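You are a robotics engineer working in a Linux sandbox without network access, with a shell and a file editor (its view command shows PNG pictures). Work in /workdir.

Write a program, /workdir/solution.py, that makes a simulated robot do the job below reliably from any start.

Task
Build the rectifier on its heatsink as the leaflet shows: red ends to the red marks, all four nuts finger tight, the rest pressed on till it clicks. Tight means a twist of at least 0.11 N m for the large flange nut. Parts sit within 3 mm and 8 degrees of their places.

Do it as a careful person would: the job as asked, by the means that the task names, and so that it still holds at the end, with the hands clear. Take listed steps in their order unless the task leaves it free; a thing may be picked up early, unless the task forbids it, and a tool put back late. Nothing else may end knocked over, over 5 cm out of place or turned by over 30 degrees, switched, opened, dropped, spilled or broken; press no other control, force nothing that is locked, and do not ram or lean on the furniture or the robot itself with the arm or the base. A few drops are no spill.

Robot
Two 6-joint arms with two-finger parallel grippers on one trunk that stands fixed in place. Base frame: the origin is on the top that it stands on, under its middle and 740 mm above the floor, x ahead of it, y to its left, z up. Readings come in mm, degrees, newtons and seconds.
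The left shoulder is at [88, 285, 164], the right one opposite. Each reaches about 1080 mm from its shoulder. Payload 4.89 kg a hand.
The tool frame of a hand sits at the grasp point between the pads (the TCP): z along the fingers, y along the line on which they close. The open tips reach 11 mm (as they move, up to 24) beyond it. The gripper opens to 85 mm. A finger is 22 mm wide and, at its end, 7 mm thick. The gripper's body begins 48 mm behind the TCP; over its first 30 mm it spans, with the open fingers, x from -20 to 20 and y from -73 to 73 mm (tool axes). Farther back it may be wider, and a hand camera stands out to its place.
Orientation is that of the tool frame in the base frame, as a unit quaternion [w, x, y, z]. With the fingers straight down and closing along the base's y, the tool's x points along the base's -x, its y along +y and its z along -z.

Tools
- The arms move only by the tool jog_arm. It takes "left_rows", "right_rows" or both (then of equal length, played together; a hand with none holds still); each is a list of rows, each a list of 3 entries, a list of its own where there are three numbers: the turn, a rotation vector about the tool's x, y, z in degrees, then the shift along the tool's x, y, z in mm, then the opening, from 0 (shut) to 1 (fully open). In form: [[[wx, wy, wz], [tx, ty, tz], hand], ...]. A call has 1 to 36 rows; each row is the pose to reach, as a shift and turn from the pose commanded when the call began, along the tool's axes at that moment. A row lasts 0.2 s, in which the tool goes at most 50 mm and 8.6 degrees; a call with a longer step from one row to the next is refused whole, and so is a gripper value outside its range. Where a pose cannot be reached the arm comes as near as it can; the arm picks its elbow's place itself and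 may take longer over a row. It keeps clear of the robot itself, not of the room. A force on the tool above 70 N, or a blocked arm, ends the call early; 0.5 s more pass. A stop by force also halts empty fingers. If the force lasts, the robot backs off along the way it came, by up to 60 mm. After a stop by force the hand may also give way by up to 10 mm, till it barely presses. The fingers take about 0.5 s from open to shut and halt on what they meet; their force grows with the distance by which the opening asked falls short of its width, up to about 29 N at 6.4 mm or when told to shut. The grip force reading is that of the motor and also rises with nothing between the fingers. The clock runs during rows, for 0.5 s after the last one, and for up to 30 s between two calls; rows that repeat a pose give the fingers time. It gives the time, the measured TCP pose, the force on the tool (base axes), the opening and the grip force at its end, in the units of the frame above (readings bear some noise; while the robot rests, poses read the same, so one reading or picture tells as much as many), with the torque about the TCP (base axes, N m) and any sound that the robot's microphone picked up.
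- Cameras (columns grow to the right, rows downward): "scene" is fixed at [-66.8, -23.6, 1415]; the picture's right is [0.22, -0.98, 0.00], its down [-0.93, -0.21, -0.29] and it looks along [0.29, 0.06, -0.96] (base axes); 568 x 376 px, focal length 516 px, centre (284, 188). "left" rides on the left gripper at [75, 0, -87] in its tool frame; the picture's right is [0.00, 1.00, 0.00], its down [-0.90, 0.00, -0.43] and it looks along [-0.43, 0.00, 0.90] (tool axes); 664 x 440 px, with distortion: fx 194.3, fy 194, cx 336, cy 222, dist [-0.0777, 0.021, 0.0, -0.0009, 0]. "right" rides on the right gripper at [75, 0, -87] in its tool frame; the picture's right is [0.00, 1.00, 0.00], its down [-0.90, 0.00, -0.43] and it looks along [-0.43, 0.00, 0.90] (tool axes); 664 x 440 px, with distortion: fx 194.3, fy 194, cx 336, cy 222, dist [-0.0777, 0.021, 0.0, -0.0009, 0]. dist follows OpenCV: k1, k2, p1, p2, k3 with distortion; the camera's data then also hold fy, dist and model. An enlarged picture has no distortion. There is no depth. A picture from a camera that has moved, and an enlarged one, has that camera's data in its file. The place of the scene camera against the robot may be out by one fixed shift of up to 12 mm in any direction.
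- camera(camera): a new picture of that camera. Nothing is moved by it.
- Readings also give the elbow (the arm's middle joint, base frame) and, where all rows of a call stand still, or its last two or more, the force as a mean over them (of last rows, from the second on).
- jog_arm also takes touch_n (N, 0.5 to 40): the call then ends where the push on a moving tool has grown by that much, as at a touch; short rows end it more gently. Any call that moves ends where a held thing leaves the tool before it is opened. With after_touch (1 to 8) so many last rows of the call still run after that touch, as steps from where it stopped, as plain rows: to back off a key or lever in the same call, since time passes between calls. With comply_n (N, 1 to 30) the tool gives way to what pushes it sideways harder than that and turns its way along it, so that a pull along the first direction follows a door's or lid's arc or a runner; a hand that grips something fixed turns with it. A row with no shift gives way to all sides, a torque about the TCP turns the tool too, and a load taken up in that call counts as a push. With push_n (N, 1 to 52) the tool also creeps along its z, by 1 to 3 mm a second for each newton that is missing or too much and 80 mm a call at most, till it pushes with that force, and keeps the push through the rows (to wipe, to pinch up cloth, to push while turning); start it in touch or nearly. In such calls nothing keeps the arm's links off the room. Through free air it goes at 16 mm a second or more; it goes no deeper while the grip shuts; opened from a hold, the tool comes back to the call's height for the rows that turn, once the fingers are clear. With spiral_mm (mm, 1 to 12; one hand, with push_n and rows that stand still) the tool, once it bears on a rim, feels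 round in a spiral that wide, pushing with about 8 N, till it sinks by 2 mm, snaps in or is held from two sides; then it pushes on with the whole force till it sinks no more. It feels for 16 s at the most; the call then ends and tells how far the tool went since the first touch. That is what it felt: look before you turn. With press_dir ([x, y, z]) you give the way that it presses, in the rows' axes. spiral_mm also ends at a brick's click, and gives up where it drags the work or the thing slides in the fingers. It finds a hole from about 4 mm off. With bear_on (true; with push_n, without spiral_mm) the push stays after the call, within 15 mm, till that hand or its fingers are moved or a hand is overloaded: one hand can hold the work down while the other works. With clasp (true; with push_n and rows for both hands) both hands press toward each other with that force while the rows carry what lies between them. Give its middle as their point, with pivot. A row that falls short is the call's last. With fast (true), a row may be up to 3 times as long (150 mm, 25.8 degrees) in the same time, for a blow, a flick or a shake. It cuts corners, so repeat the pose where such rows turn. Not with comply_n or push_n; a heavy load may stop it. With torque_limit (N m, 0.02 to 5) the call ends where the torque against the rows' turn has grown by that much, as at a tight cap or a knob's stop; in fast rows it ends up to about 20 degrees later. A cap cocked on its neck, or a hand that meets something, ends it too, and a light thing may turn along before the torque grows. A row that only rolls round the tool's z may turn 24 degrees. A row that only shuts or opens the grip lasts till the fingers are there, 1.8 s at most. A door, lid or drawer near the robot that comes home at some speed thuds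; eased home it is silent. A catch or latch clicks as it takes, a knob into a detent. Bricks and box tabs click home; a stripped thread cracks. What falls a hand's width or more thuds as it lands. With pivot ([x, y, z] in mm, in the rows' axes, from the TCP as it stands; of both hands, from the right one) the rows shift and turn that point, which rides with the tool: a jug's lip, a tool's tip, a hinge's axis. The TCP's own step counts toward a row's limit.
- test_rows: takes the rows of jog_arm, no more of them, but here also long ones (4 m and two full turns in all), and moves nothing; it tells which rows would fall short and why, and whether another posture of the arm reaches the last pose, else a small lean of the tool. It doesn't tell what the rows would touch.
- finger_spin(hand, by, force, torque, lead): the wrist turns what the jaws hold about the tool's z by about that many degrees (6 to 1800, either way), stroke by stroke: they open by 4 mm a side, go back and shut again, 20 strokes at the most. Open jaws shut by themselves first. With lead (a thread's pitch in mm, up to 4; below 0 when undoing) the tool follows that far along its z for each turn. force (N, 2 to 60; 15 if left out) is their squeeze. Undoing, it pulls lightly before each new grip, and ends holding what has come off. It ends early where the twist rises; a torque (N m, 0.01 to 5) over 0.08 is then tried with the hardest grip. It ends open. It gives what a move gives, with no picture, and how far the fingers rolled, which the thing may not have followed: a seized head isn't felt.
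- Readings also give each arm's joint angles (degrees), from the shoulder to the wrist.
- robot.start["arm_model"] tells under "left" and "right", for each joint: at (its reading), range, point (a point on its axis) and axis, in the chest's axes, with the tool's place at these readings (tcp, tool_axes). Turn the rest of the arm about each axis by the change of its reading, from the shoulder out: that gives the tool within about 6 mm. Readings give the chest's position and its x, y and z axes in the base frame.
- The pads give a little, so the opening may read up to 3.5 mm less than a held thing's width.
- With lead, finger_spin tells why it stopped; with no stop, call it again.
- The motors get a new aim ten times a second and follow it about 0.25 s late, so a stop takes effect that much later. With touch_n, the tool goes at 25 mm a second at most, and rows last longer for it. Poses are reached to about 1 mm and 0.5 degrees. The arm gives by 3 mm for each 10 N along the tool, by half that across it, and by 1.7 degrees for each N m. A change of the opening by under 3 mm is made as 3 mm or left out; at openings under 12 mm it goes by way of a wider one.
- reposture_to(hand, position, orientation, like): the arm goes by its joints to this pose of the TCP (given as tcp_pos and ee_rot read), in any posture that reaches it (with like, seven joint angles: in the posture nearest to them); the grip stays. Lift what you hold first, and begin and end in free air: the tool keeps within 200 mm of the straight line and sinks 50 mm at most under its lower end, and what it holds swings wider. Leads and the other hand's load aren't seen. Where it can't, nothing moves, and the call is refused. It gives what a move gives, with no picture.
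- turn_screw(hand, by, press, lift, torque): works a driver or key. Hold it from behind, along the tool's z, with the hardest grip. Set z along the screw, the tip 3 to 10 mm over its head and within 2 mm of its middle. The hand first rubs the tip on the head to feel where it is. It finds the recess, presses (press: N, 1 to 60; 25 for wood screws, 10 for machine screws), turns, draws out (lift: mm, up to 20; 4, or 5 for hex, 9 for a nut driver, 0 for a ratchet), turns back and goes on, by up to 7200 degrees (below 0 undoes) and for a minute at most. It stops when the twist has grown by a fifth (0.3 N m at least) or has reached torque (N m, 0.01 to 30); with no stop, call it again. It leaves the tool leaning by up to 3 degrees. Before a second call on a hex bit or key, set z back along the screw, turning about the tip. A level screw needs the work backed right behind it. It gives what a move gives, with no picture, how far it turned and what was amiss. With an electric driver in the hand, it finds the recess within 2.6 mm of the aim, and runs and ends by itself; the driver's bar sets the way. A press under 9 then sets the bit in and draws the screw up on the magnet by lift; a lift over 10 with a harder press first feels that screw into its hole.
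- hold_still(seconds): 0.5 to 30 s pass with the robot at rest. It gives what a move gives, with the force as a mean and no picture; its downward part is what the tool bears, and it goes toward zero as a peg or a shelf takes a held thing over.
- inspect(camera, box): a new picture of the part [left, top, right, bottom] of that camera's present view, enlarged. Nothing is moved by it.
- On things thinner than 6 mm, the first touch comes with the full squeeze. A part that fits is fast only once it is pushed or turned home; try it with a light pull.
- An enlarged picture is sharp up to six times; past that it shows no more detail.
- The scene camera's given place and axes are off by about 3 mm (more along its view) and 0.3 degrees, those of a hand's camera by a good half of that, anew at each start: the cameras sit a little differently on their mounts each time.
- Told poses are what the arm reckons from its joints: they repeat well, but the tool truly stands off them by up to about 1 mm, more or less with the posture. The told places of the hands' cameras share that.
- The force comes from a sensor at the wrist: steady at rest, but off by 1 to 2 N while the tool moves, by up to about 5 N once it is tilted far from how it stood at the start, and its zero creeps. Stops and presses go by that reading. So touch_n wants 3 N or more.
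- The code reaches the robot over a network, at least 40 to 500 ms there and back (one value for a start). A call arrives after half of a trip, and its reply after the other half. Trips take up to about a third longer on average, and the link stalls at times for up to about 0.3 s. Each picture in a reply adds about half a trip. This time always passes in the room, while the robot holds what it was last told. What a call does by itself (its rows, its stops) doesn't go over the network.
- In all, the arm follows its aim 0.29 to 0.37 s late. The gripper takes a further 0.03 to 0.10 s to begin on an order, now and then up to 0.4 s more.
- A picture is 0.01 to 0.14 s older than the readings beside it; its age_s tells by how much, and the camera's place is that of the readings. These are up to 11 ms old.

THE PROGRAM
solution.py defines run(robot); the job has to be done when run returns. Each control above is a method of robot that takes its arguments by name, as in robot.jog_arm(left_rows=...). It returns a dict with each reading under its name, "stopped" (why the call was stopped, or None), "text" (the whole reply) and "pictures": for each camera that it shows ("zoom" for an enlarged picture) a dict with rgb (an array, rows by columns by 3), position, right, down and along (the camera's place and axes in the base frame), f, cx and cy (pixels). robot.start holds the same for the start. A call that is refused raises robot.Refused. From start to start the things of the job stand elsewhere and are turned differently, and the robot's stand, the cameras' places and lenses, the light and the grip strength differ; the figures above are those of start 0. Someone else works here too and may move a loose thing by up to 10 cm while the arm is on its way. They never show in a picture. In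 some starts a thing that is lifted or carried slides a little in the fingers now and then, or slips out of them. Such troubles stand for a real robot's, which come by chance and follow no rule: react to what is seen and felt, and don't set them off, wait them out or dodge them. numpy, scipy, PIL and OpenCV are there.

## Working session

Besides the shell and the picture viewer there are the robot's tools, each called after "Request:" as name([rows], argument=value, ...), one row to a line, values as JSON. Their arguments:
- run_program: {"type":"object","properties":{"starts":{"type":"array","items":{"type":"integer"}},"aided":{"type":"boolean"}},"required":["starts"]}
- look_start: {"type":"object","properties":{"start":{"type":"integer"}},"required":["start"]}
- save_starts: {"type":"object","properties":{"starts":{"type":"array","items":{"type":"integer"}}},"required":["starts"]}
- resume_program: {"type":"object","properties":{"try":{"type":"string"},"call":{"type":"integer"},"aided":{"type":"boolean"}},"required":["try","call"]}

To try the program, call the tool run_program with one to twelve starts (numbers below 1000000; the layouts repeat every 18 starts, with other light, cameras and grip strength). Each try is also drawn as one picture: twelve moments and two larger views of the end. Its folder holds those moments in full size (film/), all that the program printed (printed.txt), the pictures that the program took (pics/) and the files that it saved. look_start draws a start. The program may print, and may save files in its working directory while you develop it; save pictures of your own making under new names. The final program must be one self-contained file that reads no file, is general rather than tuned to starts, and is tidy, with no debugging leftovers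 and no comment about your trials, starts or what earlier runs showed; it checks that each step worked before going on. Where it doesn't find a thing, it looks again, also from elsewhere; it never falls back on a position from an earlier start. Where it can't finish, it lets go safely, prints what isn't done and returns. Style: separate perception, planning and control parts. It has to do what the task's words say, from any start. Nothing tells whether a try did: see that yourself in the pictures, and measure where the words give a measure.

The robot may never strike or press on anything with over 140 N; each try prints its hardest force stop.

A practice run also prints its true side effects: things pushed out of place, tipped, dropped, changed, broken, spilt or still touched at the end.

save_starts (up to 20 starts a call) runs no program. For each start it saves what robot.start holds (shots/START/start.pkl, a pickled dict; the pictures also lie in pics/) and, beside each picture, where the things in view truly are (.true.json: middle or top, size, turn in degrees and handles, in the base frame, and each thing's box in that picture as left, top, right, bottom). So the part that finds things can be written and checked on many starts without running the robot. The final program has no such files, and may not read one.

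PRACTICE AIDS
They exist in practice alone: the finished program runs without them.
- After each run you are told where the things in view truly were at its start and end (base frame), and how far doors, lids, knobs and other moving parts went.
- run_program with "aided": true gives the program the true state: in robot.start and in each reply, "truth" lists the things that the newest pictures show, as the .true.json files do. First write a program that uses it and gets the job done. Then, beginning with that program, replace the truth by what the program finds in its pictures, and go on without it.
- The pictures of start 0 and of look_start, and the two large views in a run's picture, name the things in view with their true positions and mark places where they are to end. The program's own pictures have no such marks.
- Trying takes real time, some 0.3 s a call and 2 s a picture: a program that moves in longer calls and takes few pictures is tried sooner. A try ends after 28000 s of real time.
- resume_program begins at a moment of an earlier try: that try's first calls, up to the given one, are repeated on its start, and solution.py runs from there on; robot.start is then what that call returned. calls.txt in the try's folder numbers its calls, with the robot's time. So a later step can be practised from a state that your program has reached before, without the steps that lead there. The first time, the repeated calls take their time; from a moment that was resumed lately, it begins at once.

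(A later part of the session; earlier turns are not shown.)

```bash
cd /workdir && cat src/30_kinematics.py; cat dev/trace.py dev/tv.py dev/sv.py dev/ed.py dev/lib.py dev/build.py
```

```text
# ======================================================================================
# Planning: the arms' postures, clearances and paths
# ======================================================================================

FINGERS_DOWN = np.diag([-1.0, 1.0, -1.0])
UPPER_ARM, FOREARM, SIDE_STEP, WRIST_STEP, TOOL_LENGTH = 425.0, 392.0, 134.0, 100.0, 242.0


def pointing_down(yaw, lean=0.0):
    """Tool orientation turned by yaw about the vertical and leaned about its closing line."""
    return turn(Z * yaw) @ FINGERS_DOWN @ turn(Y * lean)


def beads(start, end, radius, count):
    return np.c_[np.linspace(start, end, count), np.full(count, radius)]


def sphere_gap(a, b, margins=0.0):
    """The least gap between two sets of spheres, less a margin for each of the first."""
    return (cdist(a[:, :3], b[:, :3]) - (a[:, 3] + margins)[:, None] - b[:, 3]).min()


MAST = np.vstack([beads((0, 0, 0), (0, 0, 70), 52, 3), beads((-85, 0, 100), (48, 0, 100), 32, 7),
                  beads((0, 0, 100), (-240, 0, 1100), 24, 36)])
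HAND_BEADS = np.array([(80, 0, -100, 30), (0, 0, -142, 42), (-8, 0, -105, 48), (0, 0, -65, 30),
                       (0, 45, -75, 28), (0, -45, -75, 28), (0, 38, -38, 25), (0, -38, -38, 25)], float)
FINGER_BEADS = np.array([(0, 20, 3, 22), (0, -20, 3, 22)], float)


class Linkage:
    """One arm. A posture is (swing, reach, height, pitch, bend, roll): the first joint, the place
    of the first wrist joint in the arm's plane, and the three angles of the wrist."""

    def __init__(self, model, chest):
        self.base = np.array(model["point"][0], float) + chest
        self.mirror = np.array([1.0, math.copysign(1, model["axis"][0][2]), 1.0])
        self.limits = np.array([model["range"][k] for k in (0, 1, 3, 4, 5, 6)], float)

    def posture(self, tool):
        """The posture that puts the tool at a pose, or None."""
        along, across = tool[:3, 2] * self.mirror, tool[:3, 0] * self.mirror
        wrist = (tool[:3, 3] - self.base) * self.mirror - TOOL_LENGTH * along
        radius = math.hypot(wrist[0], wrist[1])
        if radius < SIDE_STEP + 10:
            return None
        swing = heading(wrist) - math.degrees(math.asin(SIDE_STEP / radius))
        ahead, side = self._plane(swing)
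        bend = -math.asin(np.clip(along @ side, -1, 1))
        hang = along + side * math.sin(bend)
        pitch = math.atan2(-hang @ ahead, -hang[2])
        link = math.cos(pitch) * ahead - math.sin(pitch) * Z
        first = wrist - WRIST_STEP * link
        roll = math.atan2(-np.cross(link, across) @ along, -link @ across)
        return np.array([wrap(swing), first @ ahead, first[2], *np.degrees([pitch, bend, roll])])

    @staticmethod
    def _plane(swing):
        c, s = math.cos(math.radians(swing)), math.sin(math.radians(swing))
        return np.array([c, s, 0]), np.array([-s, c, 0])

    def joints(self, posture):
        """The six joint angles of a posture, or None beyond the arm's span."""
        swing, reach, height, pitch, bend, roll = posture
        cosine = (reach ** 2 + height ** 2 - UPPER_ARM ** 2 - FOREARM ** 2) / (2 * UPPER_ARM * FOREARM)
        if abs(cosine) > 1:
            return None
        elbow = math.acos(cosine)
        lift = math.atan2(reach, height) - math.atan2(FOREARM * math.sin(elbow), UPPER_ARM + FOREARM * cosine)
        lift, elbow = math.degrees(lift), math.degrees(elbow)
        return np.array([swing, lift, elbow, lift + elbow - pitch, 90 + bend, roll])

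    def allows(self, posture):
        joints = None if posture is None else self.joints(posture)
        margin = np.array([2, 2, 1, 2, 2, 2])
        return (joints is not None and joints[2] > 14 and abs(posture[4]) < 66
                and np.all(joints > self.limits[:, 0] + margin)
                and np.all(joints < self.limits[:, 1] - margin))

    def _wrist(self, posture):
        ahead, side = self._plane(posture[0])
        pitch, bend, roll = np.radians(posture[3:])
        link = math.cos(pitch) * ahead - math.sin(pitch) * Z
        along = -(math.sin(pitch) * ahead + math.cos(pitch) * Z) * math.cos(bend) - side * math.sin(bend)
        across = -link * math.cos(roll) - np.cross(along, link) * math.sin(roll)
        return ahead, side, link, along, across, posture[1] * ahead + posture[2] * Z

    def tool(self, posture):
        _, side, link, along, across, first = self._wrist(posture)
        point = first + SIDE_STEP * side + WRIST_STEP * link + TOOL_LENGTH * along
        along, across = along * self.mirror, across * self.mirror
        return pose(self.base + point * self.mirror, np.array([across, np.cross(along, across), along]).T)

    def spheres(self, posture):
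        """The arm as spheres: (base and upper arm, elbow and forearm, wrist, hand)."""
        ahead, side, link, along, _, first = self._wrist(posture)
        lift = math.radians(self.joints(posture)[1])
        elbow = UPPER_ARM * (math.sin(lift) * ahead + math.cos(lift) * Z)
        second, third = first + SIDE_STEP * side, first + SIDE_STEP * side + WRIST_STEP * link
        groups = [np.vstack([beads(-self.base[2] * Z, -67 * Z, 74, 3), beads(-24 * Z, 20 * Z, 58, 2),
                             beads(40 * side, 158 * side, 61, 4),
                             beads(138 * side, elbow + 138 * side, 53, 11)]),
                  np.vstack([beads(elbow + 20 * side, elbow + 150 * side, 58, 4),
                             beads(elbow + 7 * side, first + 7 * side, 41, 12)]),
                  np.vstack([beads(first - 6 * side, second, 42, 5), beads(second - 20 * link, third, 42, 5),
                             beads(third - 20 * along, third + 70 * along, 42, 4)])]
        for group in groups:
            group[:, :3] = self.base + group[:, :3] * self.mirror
        return (*groups, np.c_[apply(self.tool(posture), HAND_BEADS[:, :3]), HAND_BEADS[:, 3]])


# ---- development tracing
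import pickle, time, traceback, builtins
np.set_printoptions(precision=2,suppress=True,linewidth=200)
LOG=[]; TRACE=open('trace.txt','w'); CLOCK=[0.0]
def tr(*a):
    TRACE.write(f'[{CLOCK[0]:6.1f}] '+' '.join(str(x) for x in a)+'\n'); TRACE.flush()
def print(*a):
    tr('PRINT',*a)
    if not str(a[0]).endswith(': done'): builtins.print(f'[{CLOCK[0]:.0f}]',' '.join(str(x) for x in a)[:130])
def f2(a): return np.round(np.asarray(a,float),2).tolist()
def vid(view): return getattr(view,'number',None)
_view=Arm._view
def _v(self,picture):
    v=_view(self,picture); v.number=len(LOG)
    LOG.append(dict(tag='',arm=self.side,clock=CLOCK[0],view=dict(jpg=cv2.imencode('.jpg',v.rgb[...,::-1],[1,96,cv2.IMWRITE_JPEG_SAMPLING_FACTOR,cv2.IMWRITE_JPEG_SAMPLING_FACTOR_444])[1],told=v.told,focal=v.focal,centre=v.centre,distortion=v.distortion,tool=v.tool,opening=v.opening,mount=v.mount),calls=[]))
    return v
Arm._view=_v
_call=Arm.call; NCALL=[0]
def _c(self,name,**a):
    r=_call(self,name,**a); NCALL[0]+=1
    if 'clock' in r: CLOCK[0]=r['clock']
    if name not in ('camera','inspect'):
        extra=[l[:160] for l in r['text'].split('\n') if l.strip() and not l.startswith(('clock','left_','right_','chest')) and 'joints allow' not in l and not (r['stopped'] and r['stopped'] in l)]
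        opts={k:v for k,v in a.items() if 'rows' not in k and k!='hand'}
        if opts or extra or r['stopped'] or VERBOSE:
            s=self.side; tr(f'  #{NCALL[0]}',name,s[0],len(a.get(s+'_rows',[])),opts,r[s+'_tcp_pos'],'F',r[s+'_wrist_force'],'w',r[s+'_grip_width'],(r['stopped'] or '')[:90],*extra)
    return r
Arm.call=_c; VERBOSE=False
def kname(x): return x.name if isinstance(x,Kind) else ('T',x.kind.name,x.pose.copy(),x.quality) if isinstance(x,Thing) else x
def note(view,name,**d):
    e=LOG[view.number]; e['tag']+=name+' '; e['calls'].append((name,d))
def diff(a,b,shape,axes=np.eye(3)): return f2(axes.T@(apply(a,shape.middle)-apply(b,shape.middle))),f2(axes.T@turn_vector(a[:3,:3]@b[:3,:3].T))
def wrapf(name,after):
    f=globals()[name]
    def g(*a,**k):
        r=f(*a,**k); after(r,*a,**k); return r
    globals()[name]=g
wrapf('fit_mount',lambda r,v:(note(v,'pads'),tr(' mount',vid(v),f2(r[0]),round(r[1],2))))
wrapf('examine',lambda r,v,t,sp,fx,tu:(note(v,'examine',kind=t.kind.name,start=t.pose.copy(),pose=r.pose if r else None,spheres=sp.astype('f4')),tr(' examine',vid(v),t.kind.name,f2(t.middle),r and (round(r.quality,2),diff(r.pose,t.pose,t.kind.shape),'up',f2(r.pose[2,:3])))))
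wrapf('fit_lying',lambda r,v,t:(note(v,'lying',kind=t.kind.name,start=t.pose.copy(),pose=r.pose),tr(' lying',vid(v),round(r.share,2),diff(r.pose,t.pose,t.kind.shape))))
wrapf('fit_held',lambda r,v,k,h:(note(v,'held',kind=k.name,start=v.tool@h,pose=r.pose),tr(' held',vid(v),round(r.share,2),diff(r.pose,v.tool@h,k.shape,v.tool[:3,:3]))))
wrapf('fit_work',lambda r,v,d,H,c,dist:(note(v,'work',done=d,start=H,pose=r.pose),tr(' work',vid(v),round(r.share,2),r.count,diff(r.pose,H,HEATSINK),f2(r.pose[:3,3]))))
wrapf('fit_placed',lambda r,v,k,p,o:(note(v,'placed',kind=k.name,start=p,pose=r.pose),tr(' placed',vid(v),round(r.share,2),diff(r.pose,p,k.shape))))
def wrapm(cls,name,before=None,after=None):
    f=getattr(cls,name)
    def g(self,*a,**k):
        if before: before(self,*a,**k)
        r=f(self,*a,**k)
        if after: after(self,r,*a,**k)
        return r
    setattr(cls,name,g)
def things(b): return ' '.join(f"{t.kind.name.split()[0 if 'sleeved' in t.kind.name else -1][:4]}{t.quality:.2f}@{t.middle[0]:.0f},{t.middle[1]:.0f}"+(f't{angle_between(t.pose[:3,2],Z):.0f}' if t.pose[2,2]<.99 else '') for t in b.loose)
def _plan(self,r,low,high,tiles):
    first=len(LOG)-1-len(tiles); LOG[first]['tag']+='plan '; LOG[first]['calls'].append(('plan',dict(low=low,high=high,n=1+len(tiles),spheres=self.crew.spheres().astype('f4'),H=self.bench and self.bench.heatsink,done=self.bench and self.bench.done)))
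    tr('plan view',first,self.arm.side,f2(self.arm.tool[:3,3]),round(heading(-self.arm.tool[:3,0])),low.round(),high.round(),len(tiles))
wrapm(Job,'plan_view',after=_plan)
wrapm(Job,'take_in',after=lambda s,r,*a:tr(' known',things(s.bench),'leaflet',s.bench.leaflet is not None and f2(s.bench.leaflet[:2,3]),'unseen',round(((s.bench.looks<=0)*s.bench.odds).sum()/s.bench.odds.sum(),2)))
wrapm(Job,'choose',after=lambda s,r,t,st:tr('move',st.name,r[0].kind.name,f2(r[0].middle),r[1].side,'park',r[1].parking,'grip',r[0].kind.grips.index(r[1].hold.grip),'open',r[1].opening,'cost',round(r[1].cost,1),'lean',round(angle_between((r[0].pose@r[1].hold.tool)[:3,2],-Z)),'final' if r[1].final else f2(r[1].goal[:3,3])))
STATES={}
def _state(s,step):
    b=s.bench; STATES[NCALL[0]]=dict(H=b.heatsink,leaflet=b.leaflet,done=b.done,looks=b.looks.copy(),loose=[(t.kind.name,t.pose,t.quality) for t in b.loose],tumbled=[k.name for k in b.tumbled],mounts={k:(a.mount,a.calibrated) for k,a in s.crew.arms.items()},side=s.arm.side,parking=s.crew.parking)
    tr(f'== attempt {step.name} after call {NCALL[0]}')
wrapm(Job,'attempt',before=_state)
RESUME=None; HOOK=None
def run(robot):
    try:
        if RESUME:
            if 'left' not in robot.start.get('pictures',{}) or 'right' not in robot.start['pictures']:
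                robot.start['pictures']={c:robot.camera(camera=c)['pictures'][c] for c in ('left','right')}; NCALL[0]+=2
            st=pickle.loads(RESUME); NCALL[0]+=st['call']; job=Job(robot); b=job.bench=Bench(st['H']); K={k.name:k for k in KINDS}
            b.leaflet=st['leaflet']; b.leaflet_finder.best=lambda:st['leaflet']; b.done=st['done']; b.looks[:]=st['looks']; b.loose=[Thing(K[k],p,q) for k,p,q in st['loose']]; b.tumbled={K[k] for k in st['tumbled']}
            for k,(m,c) in st['mounts'].items(): job.crew.arms[k].mount,job.crew.arms[k].calibrated=m,c
            job.crew.arm=job.crew.arms[st['side']]; job.crew.parking=st['parking']; job.planner()
            job.find_heatsink=job.survey=lambda:True
        else: job=Job(robot)
        if HOOK: HOOK(job)
        else: job.run()
    except Exception:
        tr(traceback.format_exc()); builtins.print(traceback.format_exc()[-700:])
    finally:
        pickle.dump(LOG,open('log.pkl','wb')); pickle.dump(STATES,open('states.pkl','wb'))
"""compact trace view: run start [t0 t1]"""
import sys,re
run,start=int(sys.argv[1]),sys.argv[2]; t0,t1=(float(sys.argv[3]),float(sys.argv[4])) if len(sys.argv)>3 else (0,1e9)
skip=sys.argv[5] if len(sys.argv)>5 else 'mount|hold_still'
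for l in open(f'/workdir/runs/{run:03d}_start{start}/trace.txt'):
    m=re.match(r'\[ *([\d.]+)\]',l)
    if m and not t0<=float(m.group(1))<=t1 or re.search(skip,l): continue
    l=re.sub(r'stopped in row (\d+) \((left|right) hand\): the force on the tool changed.*',r'TOUCH r\1',l)
    l=re.sub(r'stopped in row \d+ \((left|right) hand\): it sank and bears again.*?first touch:','SANK',l)
    l=re.sub(r"\{'by'.*?\}",'',l); l=re.sub(r'(-?\d+\.\d)\d',r'\1',l) if not re.search('known|examine|held|work|lying|placed',l) else re.sub(r'(?<=[\[ ])(-?\d+\.\d)\d(?=[,\]])(?!, \(\[)',r'\1',l)
    l=l.replace(', ',' ').replace('jog_arm ','').replace("'",'').replace('diode module','mod').replace('large flange ','').replace(' sleeved','')
    print(re.sub(r' +',' ',l.rstrip())[:300])
"""show logged views with overlays: run start n1 n2 ..."""
exec(open('/workdir/dev/lib.py').read())
L=log_of(int(sys.argv[1]),int(sys.argv[2])); ims=[]; N=[int(a) for a in sys.argv[3:]]; K={k.name:k for k in KINDS}
for n in N:
    e=L[n]; v=mkview(e); items=[]
    for name,d in e['calls']:
        if name in('examine','lying','held','placed'): items.append((K[d['kind']].shape,d['pose'] if d['pose'] is not None else d['start']))
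        if name=='work': items.append((assembly_shape(d['done']),d['pose']))
    ims.append(overlay(v,items,covers=hand_cover(v)))
sheet(ims,'a.png',cols=min(3,len(N)) if len(N)!=4 else 2,scale=0.7 if len(N)>2 else 1,labels=[f"{n} {L[n]['tag']}" for n in N])
def sub(f,a,b,n=1):
    p='/workdir/src/'+f if not f.startswith('dev/') else '/workdir/'+f
    s=open(p).read(); assert s.count(a)==n,(f,a,s.count(a)); open(p,'w').write(s.replace(a,b))
def between(f,a,b,new):
    p='/workdir/src/'+f if not f.startswith('dev/') else '/workdir/'+f
    s=open(p).read(); assert s.count(a)==1,(f,a,s.count(a)); i=s.index(a); j=s.index(b,i+1) if b else len(s)
    open(p,'w').write(s[:i]+new+s[j:])
import glob,pickle,json,sys,time
from PIL import Image
for _f in sorted(glob.glob('/workdir/src/*.py')):
    exec(compile(open(_f).read(),_f,'exec'))
np.set_printoptions(precision=2,suppress=True,linewidth=200)
def overlay(view,items,scale=1,covers=()):
    im=cv2.resize(view.rgb,None,fx=scale,fy=scale,interpolation=cv2.INTER_CUBIC) if scale!=1 else view.rgb.copy()
    for shape,T in items:
        m=EdgeMatch(view,shape,T,2,covers)
        for p,o,s in zip(view.project(m.points),m.offset,m.strength):
            c=(0,255,0) if s>0.1 and abs(o)<1.2 else (255,0,255)
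            cv2.circle(im,tuple(int(round(v*16)) for v in ((p+.5)*scale-.5)),16,c,-1,cv2.LINE_AA,4)
    return im
def sheet(ims,out,cols=3,scale=0.7,labels=None,rot=True):
    from PIL import ImageDraw
    w,h=int(664*scale),int(441*scale)
    W=Image.new('RGB',(w*cols,h*((len(ims)+cols-1)//cols)))
    for k,p in enumerate(ims):
        im=Image.fromarray(p)
        if rot: im=im.rotate(180)
        s=min(w/im.width,h/im.height); im=im.resize((int(im.width*s),int(im.height*s)),Image.LANCZOS)
        ImageDraw.Draw(im).text((3,3),str(labels[k]) if labels else str(k),fill=(255,255,0))
        W.paste(im,((k%cols)*w,(k//cols)*h))
    W.save('/workdir/v/'+out)
def loadpic(path):
    p=json.load(open(path[:-4]+'.json')); p['rgb']=np.array(Image.open(path).convert('RGB')); return p
def flat(x,y,yaw,z=0): return pose((x,y,z),turn((0,0,yaw)))
def bundle(groups,mount=None,reaches=(14,10,8,6,5,4,3,3,2,2,2),free_mount=True,view_sigma=0.3,verbose=True):
    """groups: list of dict(make=fn(params)->Shape, params=dict, fixed=set, pose=T, views=[View], sig=6 sigmas)"""
    mount=np.eye(4) if mount is None else mount
    for g in groups:
        g.setdefault('p0',dict(g['params'])); g.setdefault('T0',g['pose'].copy())
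        for v in g['views']:
            if not hasattr(v,'told0'): v.told0=v.told.copy()
    for it,reach in enumerate(reaches):
        rows=[];n=6;off=[]
        for g in groups:
            g['keys']=[k for k in g['params'] if k not in g.get('fixed',())] if it>=g.get('wait',2) else []
            off.append(n); n+=6+len(g['keys'])+3*len(g['views'])
        H=np.zeros((n,n)); b=np.zeros(n)
        ms=np.array([1.7]*3+[.17]*3) if free_mount else np.full(6,1e-4)
        H[:6,:6]+=np.diag(1/ms**2)
        if free_mount: b[:6]-=np.r_[mount[:3,3],turn_vector(mount)]/ms**2
        for g,o in zip(groups,off):
            sh=g['make'](g['params']); g['shape']=sh; K=g['keys']; T=g['pose']
            D=[]
            for k in K:
                q=dict(g['params']); q[k]+=0.01
                dc=(g['make'](q).corners-sh.corners)/0.01
                D.append((dc[sh.start]*(1-sh.share[:,None])+dc[sh.end]*sh.share[:,None])@T[:3,:3].T)
            sig=np.array(g.get('sig',[3,3,.7,.1,.1,3])); e=np.r_[T[:3,3]-g['T0'][:3,3],turn_vector(T[:3,:3]@g['T0'][:3,:3].T)]
            H[o:o+6,o:o+6]+=np.diag(1/sig**2); b[o:o+6]-=e/sig**2
            for j,k in enumerate(K):
                H[o+6+j,o+6+j]+=1/1.0**2; b[o+6+j]-=(g['params'][k]-g['p0'][k])/1.0**2
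            g['res']=[]
            for vi,v in enumerate(g['views']):
                v.mount=mount; m=EdgeMatch(v,sh,T,reach); ov=o+6+len(K)+3*vi
                H[ov:ov+3,ov:ov+3]+=np.eye(3)/view_sigma**2; b[ov:ov+3]-=(v.told[:3,3]-v.told0[:3,3])/view_sigma**2
                if not m.count: continue
                J=np.zeros((m.count,n)); J[:,:6]=m.mount_jacobian(); Jp=m.pose_jacobian(T[:3,3]); J[:,o:o+6]=Jp; J[:,ov:ov+3]=-Jp[:,:3]
                for j in range(len(K)): J[:,o+6+j]=(Jp[:,:3]*D[j][m.index]).sum(1)
                w=m.weights(reach)/max(1,reach/2)**2*0.3
                H+=J.T@(J*w[:,None]); b+=J.T@(w*m.offset)
                g['res'].append(round(float(((np.abs(m.offset)<1)&(m.strength>0.1)).mean()),2))
        x=np.linalg.solve(H,b); C=np.sqrt(np.diag(np.linalg.inv(H)))
        mount=mount@pose(x[:3],turn(x[3:6]))
        for g,o in zip(groups,off):
            g['pose']=nudged(g['pose'],x[o:o+6],g['pose'][:3,3]); K=g['keys']
            g['sd']={k:C[o+6+j] for j,k in enumerate(K)}
            for j,k in enumerate(K): g['params'][k]+=x[o+6+j]
            for vi,v in enumerate(g['views']):
                ov=o+6+len(K)+3*vi; v.told=shifted(v.told,x[ov:ov+3]); v.mount=mount
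    if verbose:
        print('mount',mount[:3,3],turn_vector(mount))
        for g in groups:
            print(g.get('name'),g['pose'][:3,3],turn_vector(g['pose']),g['res'])
            print('   ',', '.join(f"{k}={g['params'][k]:.2f}({g['sd'].get(k,0):.2f})" for k in g['params']))
            if verbose>1: print('    view shifts',[list((v.told[:3,3]-v.told0[:3,3]).round(1).tolist()) for v in g['views']])
    return mount
def ortho(view,T,z,xr,yr,res=0.2):
    Xg,Yg=np.meshgrid(np.arange(xr[0],xr[1],res),np.arange(yr[1],yr[0],-res))
    P=apply(T,np.stack([Xg,Yg,np.full_like(Xg,z)],-1))
    im=cv2.remap(view.rgb,view.project(P).astype('f4'),None,cv2.INTER_LINEAR)
    for k in range(int(np.ceil(xr[0]/10))*10,int(xr[1])+1,10):
        c=int((k-xr[0])/res); cv2.line(im,(c,0),(c,8),(255,255,0)); cv2.putText(im,str(k),(c-8,20),0,0.33,(255,255,0))
    for k in range(int(np.ceil(yr[0]/10))*10,int(yr[1])+1,10):
        r=int((yr[1]-k)/res); cv2.line(im,(0,r),(8,r),(255,255,0)); cv2.putText(im,str(k),(10,r+4),0,0.33,(255,255,0))
    return im
def mkview(e):
    v=View.__new__(View); v.__dict__.update(e['view'])
    if 'jpg' in e['view']: v.rgb=np.ascontiguousarray(cv2.imdecode(v.jpg,1)[...,::-1])
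    v.height,v.width=v.rgb.shape[:2]
    v.smooth=cv2.GaussianBlur(v.rgb.astype(np.float32),(0,0),0.8); return v
def loadlog(run):
    return pickle.load(open(glob.glob(f'/workdir/runs/{run:03d}_*/log.pkl')[0],'rb'))
def kind_of(tag): return [k for k in KINDS if k.name in tag][0]
exec(open('/workdir/dev/truth.py').read().split("if __name__")[0])
def surveylog(s): return pickle.load(open(glob.glob(f'/workdir/runs/01[56]_start{s}/log.pkl')[0],'rb'))
def plans(s,res=0.7):
    L=surveylog(s); out=[]
    for k,y in ((0,-130),(7,330)):
        out.append(PlanView([mkview(e) for e in L[k:k+7]],np.array([-30,y-400.]),np.array([570,y+400.]),res))
    return out
def u8(a): return np.clip(a,0,255).astype(np.uint8)
def true_pose(t,kind):
    T=flat(0,0,t['yaw']); c=np.array(t['centre'],float); m=kind.shape.middle.copy(); 
    T[:3,3]=c-T[:3,:3]@m; T[2,3]=0 if c[2]<kind.shape.middle[2]+2 else T[2,3]
    return T
def log_of(run,start): return pickle.load(open(glob.glob(f'/workdir/runs/{run:03d}_start{start}/log.pkl')[0],'rb'))
import glob,sys
src=''.join(open(f).read() for f in sorted(glob.glob('/workdir/src/*.py')))
for extra in sys.argv[1:]: src+='\n\n'+open(extra).read()
src=src.rstrip()+'\n'
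compile(src,'solution.py','exec')
open('/workdir/solution.py','w').write(src)
print(len(src.split('\n')),'lines')
```

```bash
cd /workdir && ls runs | tail -12; ls runs/021_start54; cat runs/021_start54/printed.txt | head -30; for s in 63 70 69 71; do echo == $s; cat runs/021_start$s/printed.txt; done; nproc
```

```text
018_start3
019_start1
019_start10
020_start9
021_start54
021_start59
021_start62
021_start63
021_start66
021_start69
021_start70
021_start71
calls.txt
film
film.png
log.pkl
pics
printed.txt
solution.py
states.pkl
trace.txt
[90] second diode module: the diode module is not seen in the fingers as it should be
[96] second diode module: the spot for the part is not free
[101] second diode module: the spot for the part is not free
[106] second diode module: the spot for the part is not free
[114] second diode module: the spot for the part is not free
[119] second diode module: the spot for the part is not free
[125] second diode module: the spot for the part is not free
[130] second diode module: the spot for the part is not free
[137] second diode module: the spot for the part is not free
[142] second diode module: the spot for the part is not free
[148] second diode module: the spot for the part is not free
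[154] second diode module: the spot for the part is not free
[162] second diode module: the spot for the part is not free
[164] second diode module: there is no spot to put the part down
[164] Giving up (second diode module did not work out). Not done: second diode module, snubber capacitor, thermal switch, red link, blac
[164] While withdrawing: there is no spot to put the part down
[164] While withdrawing: there is no spot to put the part down
[169] While withdrawing: the right arm fell short of its pose
== 63
[281] black link: the left arm fell short of its pose
[672] nut 3: the large flange nut has moved
[674] nut 3: the large flange nut is not where it was seen
== 70
[80] first diode module: the part has left the fingers
[284] red link: the fingers did not close on the red sleeved link
[294] red link: the red sleeved link is not where it was seen
[327] red link: the fingers did not close on the red sleeved link
[331] red link: no way to take the red sleeved link
[361] red link: the red sleeved link has moved
[365] red link: the red sleeved link is not where it was seen
[404] red link: the fingers met something beside the red sleeved link
== 69
[55] first diode module: the part has left the fingers
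[74] first diode module: the part has left the fingers
[134] second diode module: the snubber capacitor is not where it was seen
[134] second diode module: no way to take the diode module
[280] second diode module: the diode module has moved
[287] second diode module: the diode module has moved
[321] second diode module: the left arm fell short of its pose
[464] red link: the part has left the fingers
== 71
[388] nut 2: the large flange nut has moved
[390] nut 2: the large flange nut is not where it was seen
2
```

```bash
cd /workdir && python3 dev/tv.py 21 70 40 110; echo; python3 dev/tv.py 21 70 260 470
```

```text
[ 53.3] plan view 23 right [275.7 245.4 390.6] 180 [ -85. -295.] [595. 765.] 12
[ 53.3] known capa0.84@444,60 swit0.73@471,-145 modu0.90@439,156 boot0.94@104,58 nut0.88@379,-194 nut0.88@176,-28 boot0.64@328,254 red0.77@300,297t164 blac0.84@509,441 modu0.84@188,356 rest0.79@291,335 sens0.85@289,-68 nut0.87@177,-261 nut0.85@209,-186 leaflet [524.9 140.1] unseen 0.09
[ 53.3] == attempt first mod after call 50
[ 53.3] move first mod mod [438.8 155.5 18.2] right park 0 grip 0 open 50 cost 0.8 lean 0 final
[ 69.4] examine 36 mod [438.8 155.5 18.2] (0.85 ([0.1 0.0 -0.0] [0.0 0.0 -0.0]) up [0.0 0.0 1.0])
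[ 69.4] move first mod mod [439.0 155.5 18.2] right park 0 grip 0 open 50 cost 0.3 lean 0 final
[ 71.8] lying 37 0.73 ([-0.2 -0.0 -0.1] [-0.0 0.0 0.0])
[ 76.1] #56 r 6 {touch_n: 7.0} [438.7 155.8 30.4] F [-0.4 -0.5 0.2] w 49.9
[ 79.8] #58 r 3 {} [438.7 156.1 94.2] F [-0.3 -1.3 -1.5] w 0.0 stopped in row 3 (right hand): the held thing left the tool; the commanded pose is now the
[ 79.8] PRINT first mod: the part has left the fingers
[ 79.8] == attempt first mod after call 58
[ 79.8] move first mod mod [187.6 355.7 18.2] right park 0 grip 3 open 82 cost 12.3 lean 15 [395.1 -54.8 -0.6]
[ 83.9] examine 38 mod [187.6 355.7 18.2] (0.78 ([0.5 0.1 -0.2] [-0.0 0.0 0.2]) up [0.0 -0.0 1.0])
[ 83.9] move first mod mod [188.1 355.9 18.0] right park 0 grip 3 open 82 cost 11.8 lean 15 [395.1 -54.8 -0.6]
[ 87.4] lying 39 0.56 ([-0.0 0.2 -0.2] [-0.0 0.0 0.0])
[ 91.4] #64 r 5 {touch_n: 7.0} [191.1 355.6 26.4] F [0.5 -0.6 -0.4] w 82.5
[ 95.4] held 40 0.63 ([-0.2 0.0 4.2] [0.2 -0.9 0.1])
[ 106.4] #70 r 9 {touch_n: 4.0} [393.2 -56.7 30.9] F [-0.7 -0.7 -2.0] w 66.0 TOUCH r9
[ 109.7] == attempt first mod after call 72
[ 109.7] move first mod mod [395.1 -54.8 17.5] right park 0 grip 0 open 50 cost 1.4 lean 0 final

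[ 264.9] #156 r 3 {push_n: 28.0 spiral_mm: 3} [349.1 47.8 78.5] F [1.0 0.2 -1.0] w 15.6 SANK [-0.4 1.6 -2.2] heard: snap
[ 268.1] PRINT thermal switch: done
[ 268.1] == attempt red link after call 158
[ 268.1] move red link red link [299.9 297.3 2.4] right park 0 grip 1 open 35 cost 11.1 lean 1 [419.3 -70.6 22.0]
[ 271.9] examine 72 red link [299.9 297.3 2.4] (0.83 ([-21.0 31.8 5.1] [-2.1 -1.2 178.7]) up [0.2 0.0 -0.9])
[ 271.9] move red link red link [278.9 329.2 7.5] right park 0 grip 1 open 40 cost 4.9 lean 2 [410.9 -79.0 22.0]
[ 276.9] lying 73 0.62 ([-0.0 -0.6 0.5] [-0.0 -0.1 0.1])
[ 281.1] #165 r 6 {touch_n: 7.0} [243.0 378.4 53.5] F [-0.3 -0.2 0.2] w 39.6
[ 284.2] PRINT red link: the fingers did not close on the red link
[ 285.8] == attempt red link after call 168
[ 285.8] move red link red link [278.9 328.6 8.0] right park 0 grip 1 open 40 cost 6.7 lean 2 [419.3 -70.6 22.0]
[ 293.8] examine 74 red link [278.9 328.6 8.0] None
[ 293.8] PRINT red link: the red link is not where it was seen
[ 293.8] == attempt red link after call 171
[ 298.2] plan view 75 right [274.4 243.8 390.6] 0 [ 115. -195.] [575. 485.] 6
[ 298.2] known boot0.94@104,58 nut0.88@379,-194 boot0.64@328,254 blac0.84@509,441 rest0.79@291,335 nut0.87@177,-261 nut0.85@209,-186 sens0.83@289,-69 nut0.89@177,-28 red0.72@297,302t167 leaflet [524.9 140.1] unseen 0.2
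[ 298.2] move red link red link [297.3 301.6 10.8] right park 0 grip 1 open 35 cost 13.6 lean 13 [419.3 -70.6 22.0]
[ 309.8] examine 82 red link [297.3 301.6 10.8] (0.84 ([-17.0 26.1 0.3] [10.8 12.0 -175.4]) up [0.2 0.0 -0.9])
[ 309.8] move red link red link [280.3 327.8 11.1] right park 0 grip 1 open 40 cost 7.1 lean 4 [419.3 -70.6 22.0]
[ 320.1] lying 83 0.57 ([0.3 0.4 -1.1] [0.4 -0.2 -0.0])
[ 324.3] #187 r 6 {touch_n: 7.0} [243.5 378.0 55.2] F [-0.1 -0.3 0.0] w 40.5
[ 327.4] PRINT red link: the fingers did not close on the red link
[ 328.9] == attempt red link after call 190
[ 328.9] move red link red link [280.7 328.2 10.0] right park 0 grip 1 open 40 cost 9.1 lean 15 [419.3 -70.6 22.0]
[ 331.0] examine 84 red link [280.7 328.2 10.0] (0.81 ([15.9 -31.0 30.0] [-149.7 -97.0 -22.0]) up [-0.2 0.1 0.9])
[ 331.0] PRINT red link: no way to take the red link
[ 331.0] == attempt red link after call 192
[ 346.4] plan view 85 right [384.1 243.8 390.4] 0 [115. 165.] [455. 485.] 4
[ 346.4] known boot0.94@104,58 nut0.88@379,-194 boot0.64@328,254 blac0.84@509,441 nut0.87@177,-261 nut0.85@209,-186 sens0.83@289,-69 nut0.89@177,-28 red0.76@298,296t162 rest0.82@291,335 leaflet [524.9 140.1] unseen 0.18
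[ 346.4] move red link red link [298.2 296.4 -3.0] right park 0 grip 1 open 31 cost 15.4 lean 14 [410.9 -79.0 22.0]
[ 355.9] examine 90 red link [298.2 296.4 -3.0] (0.77 ([-23.5 35.6 5.6] [-5.2 -6.6 -176.8]) up [0.2 -0.0 -0.9])
[ 355.9] move red link red link [274.6 332.1 2.5] right park 0 grip 1 open 40 cost 6.0 lean 1 [419.3 -70.6 22.0]
[ 361.2] lying 91 0.35 ([0.4 -0.1 0.2] [-0.3 -0.3 0.0])
[ 361.2] PRINT red link: the red link has moved
[ 363.1] == attempt red link after call 204
[ 363.1] move red link red link [274.6 332.1 2.5] right park 0 grip 1 open 40 cost 5.9 lean 1 [419.3 -70.6 22.0]
[ 364.7] examine 92 red link [274.6 332.1 2.5] None
[ 364.7] PRINT red link: the red link is not where it was seen
[ 364.7] == attempt red link after call 206
[ 369.5] plan view 93 right [164.6 123.5 389.7] 0 [115. 185.] [435. 485.] 4
[ 369.5] known boot0.94@104,58 nut0.88@379,-194 boot0.64@328,254 blac0.84@509,441 nut0.87@177,-261 nut0.85@209,-186 sens0.83@289,-69 nut0.89@177,-28 rest0.82@291,335 leaflet [524.9 140.1] unseen 0.2
[ 376.8] plan view 98 right [164.5 244.5 389.7] 0 [ -5. -295.] [615. 605.] 12
[ 376.8] known boot0.64@328,254 blac0.84@509,441 nut0.89@177,-28 rest0.82@291,335 red0.71@298,298t18 sens0.85@289,-69 boot0.93@104,58 nut0.87@379,-194 nut0.89@177,-261 nut0.88@208,-187 leaflet [525.2 145.1] unseen 0.08
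[ 376.8] move red link red link [297.7 297.9 35.6] right park 0 grip 1 open 31 cost 22.5 lean 33 [415.3 -74.6 -0.6]
[ 394.6] examine 111 red link [297.7 297.9 35.6] (0.79 ([-2.1 -0.0 3.5] [-0.4 0.4 0.4]) up [-0.2 0.1 0.9])
[ 394.6] move red link red link [295.5 297.8 39.2] right park 0 grip 1 open 31 cost 21.9 lean 33 [415.3 -74.6 -0.6]
[ 400.6] lying 112 0.85 ([0.0 -0.3 0.2] [0.0 -0.0 0.1])
[ 404.4] #232 r 4 {touch_n: 7.0} [317.7 263.0 40.3] F [-2.3 -0.2 1.0] w 31.7 TOUCH r4
[ 404.4] PRINT red link: the fingers met something beside the red link
[ 405.9] == attempt red link after call 233
[ 405.9] move red link red link [295.6 297.4 39.4] right park 0 grip 0 open 10 cost 18.3 lean 23 [415.1 -74.5 -0.6]
[ 413.4] examine 113 red link [295.6 297.4 39.4] (0.85 ([0.0 -0.3 1.9] [0.7 1.0 0.3]) up [-0.2 0.1 0.9])
[ 413.4] move red link red link [295.6 297.1 41.3] right park 0 grip 0 open 10 cost 17.7 lean 24 [415.1 -74.5 -0.6]
[ 419.2] lying 114 0.84 ([0.0 -0.4 0.3] [-0.1 -0.2 -0.1])
[ 423.4] #239 r 6 {touch_n: 7.0} [347.0 245.9 50.2] F [-0.1 -1.1 -1.0] w 10.3
[ 426.6] held 115 0.89 ([-0.4 -0.1 1.3] [0.5 -0.0 0.2])
[ 435.6] #245 r 9 {touch_n: 4.0} [432.6 -141.6 46.2] F [0.2 -0.8 0.5] w 2.9 TOUCH r9
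[ 438.6] == attempt red link after call 247
[ 438.6] move red link red link [415.1 -74.8 20.4] right park 0 grip 0 open 19 cost 0.2 lean 0 final
[ 441.3] examine 116 red link [415.1 -74.8 20.4] (0.82 ([-0.5 0.0 0.1] [0.1 -0.0 0.4]) up [-0.0 0.0 1.0])
[ 441.3] move red link red link [414.5 -74.7 20.5] right park 0 grip 0 open 19 cost 0.2 lean 0 final
[ 444.0] lying 117 0.91 ([-0.2 -0.1 0.5] [-0.1 0.0 -0.1])
[ 448.6] #253 r 7 {touch_n: 7.0} [414.7 -141.8 45.0] F [-0.5 -0.8 -0.8] w 18.7
[ 451.7] held 118 0.94 ([0.1 0.1 0.0] [0.3 0.0 0.0])
[ 455.2] work 119 0.73 1858 ([0.1 0.8 -0.4] [-0.0 -0.0 -0.0]) [314.6 125.0 45.7]
[ 455.2] held 120 0.89 ([0.0 -0.0 -0.0] [0.1 -0.1 0.0])
[ 458.2] held 121 0.88 ([0.0 0.0 -0.0] [0.0 -0.1 -0.0])
[ 458.2] work 121 0.74 1634 ([-0.0 0.1 -0.2] [-0.0 0.0 -0.0]) [314.5 125.1 45.5]
[ 463.1] #263 r 10 {touch_n: 4.0} [295.3 39.9 116.5] F [-0.3 -1.2 -0.2] w 2.9 TOUCH r10
[ 466.1] work 122 0.65 2244 ([-0.0 0.0 0.2] [-0.0 -0.0 -0.0]) [314.5 125.2 45.8]
[ 466.1] placed 122 0.81 ([0.3 0.1 0.3] [-0.0 -0.3 -0.0])
[ 466.1] PRINT red link: done
[ 466.1] == attempt black link after call 266
[ 466.1] move black link black link [509.4 440.7 21.1] left park 0 grip 0 open 19 cost 3.7 lean 0 final
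```

```bash
cd /workdir && python3 dev/tv.py 21 54 60 100; echo ======; python3 dev/tv.py 21 63 255 300
```

```text
[ 61.8] held 28 0.77 ([-0.0 -0.0 -0.0] [-0.0 -0.0 -0.0])
[ 61.8] work 28 0.91 579 ([0.0 0.0 0.1] [-0.0 0.0 0.0]) [314.6 124.7 45.7]
[ 72.0] #54 r 3 {push_n: 28.0 spiral_mm: 3} [313.8 88.2 75.8] F [0.6 -0.4 0.9] w 33.9 SANK [0.0 -0.9 -1.2] heard: snap
[ 74.8] PRINT first mod: done
[ 74.8] == attempt second mod after call 56
[ 74.8] move second mod mod [185.8 388.9 18.1] right park 0 grip 1 open 50 cost 12.0 lean 15 [314.5 304.6 -0.9]
[ 81.1] examine 29 mod [185.8 388.9 18.1] (0.78 ([1.3 0.5 -0.2] [-0.0 0.0 0.1]) up [-0.0 0.0 1.0])
[ 81.1] move second mod mod [187.1 389.5 17.9] right park 0 grip 1 open 50 cost 10.7 lean 15 [314.5 304.6 -0.9]
[ 83.5] lying 30 0.77 ([-0.2 0.3 -0.1] [-0.0 0.0 -0.0])
[ 87.0] #62 r 6 {touch_n: 7.0} [200.0 374.7 27.7] F [0.0 -0.1 0.4] w 50.6
[ 90.3] held 31 0.24 ([-3.1 0.1 4.3] [0.3 14.9 -0.1])
[ 90.3] PRINT second mod: the mod is not seen in the fingers as it should be
[ 95.8] #68 r 8 {touch_n: 4.0} [328.9 290.4 60.0] F [0.3 -0.6 -1.2] w 33.9 TOUCH r3
[ 95.8] PRINT second mod: the spot for the part is not free
======
[ 255.5] #164 r 7 {touch_n: 7.0} [390.5 27.3 44.4] F [0.1 0.1 0.2] w 18.8
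[ 258.1] held 58 0.91 ([-0.3 0.0 0.4] [0.3 -0.0 0.2])
[ 261.1] work 59 0.76 1892 ([0.2 0.7 -0.1] [0.0 -0.0 0.0]) [264.8 275.0 45.7]
[ 261.1] held 60 0.88 ([0.0 0.0 0.0] [0.1 -0.0 0.0])
[ 263.1] held 61 0.91 ([0.0 0.0 -0.0] [0.0 -0.0 -0.0])
[ 263.1] work 61 0.76 1681 ([0.0 0.0 0.0] [0.0 0.0 -0.0]) [264.8 275.1 45.7]
[ 267.4] #174 r 10 {touch_n: 4.0} [244.7 189.8 116.2] F [-0.2 -0.5 0.5] w 2.8 TOUCH r10
[ 270.0] work 62 0.69 2246 ([-0.0 0.0 -0.2] [0.0 0.0 0.0]) [264.8 275.1 45.5]
[ 270.0] placed 62 0.88 ([-0.1 0.3 0.5] [-0.1 -0.1 0.0])
[ 270.0] PRINT red link: done
[ 270.0] == attempt black link after call 177
[ 270.0] move black link black link [453.3 604.4 21.1] left park 0 grip 0 open 19 cost 18.0 lean 30 [383.8 74.4 -0.0]
[ 280.7] PRINT black link: the left arm fell short of its pose
[ 280.7] == attempt black link after call 179
[ 280.7] move black link black link [453.3 604.4 21.1] left park 0 grip 0 open 19 cost 16.1 lean 45 [383.8 74.4 -0.0]
[ 282.7] examine 63 black link [453.3 604.4 21.1] (0.78 ([0.1 1.7 0.1] [0.0 -0.1 0.0]) up [-0.0 -0.0 1.0])
[ 282.7] move black link black link [453.4 606.1 21.2] left park 0 grip 0 open 19 cost 16.2 lean 45 [383.8 74.4 -0.0]
[ 285.1] lying 64 0.72 ([0.0 -0.5 0.4] [0.1 0.0 0.0])
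[ 288.7] #185 l 7 {touch_n: 7.0} [388.3 586.6 42.8] F [0.8 -0.9 -0.3] w 19.3
[ 291.1] held 65 0.88 ([0.0 0.0 -0.1] [-0.1 -0.3 -0.0])
```

```bash
cd /workdir && python3 dev/sv.py 21 70 72 73 82 84 90 112
```

```text
(no output)
```

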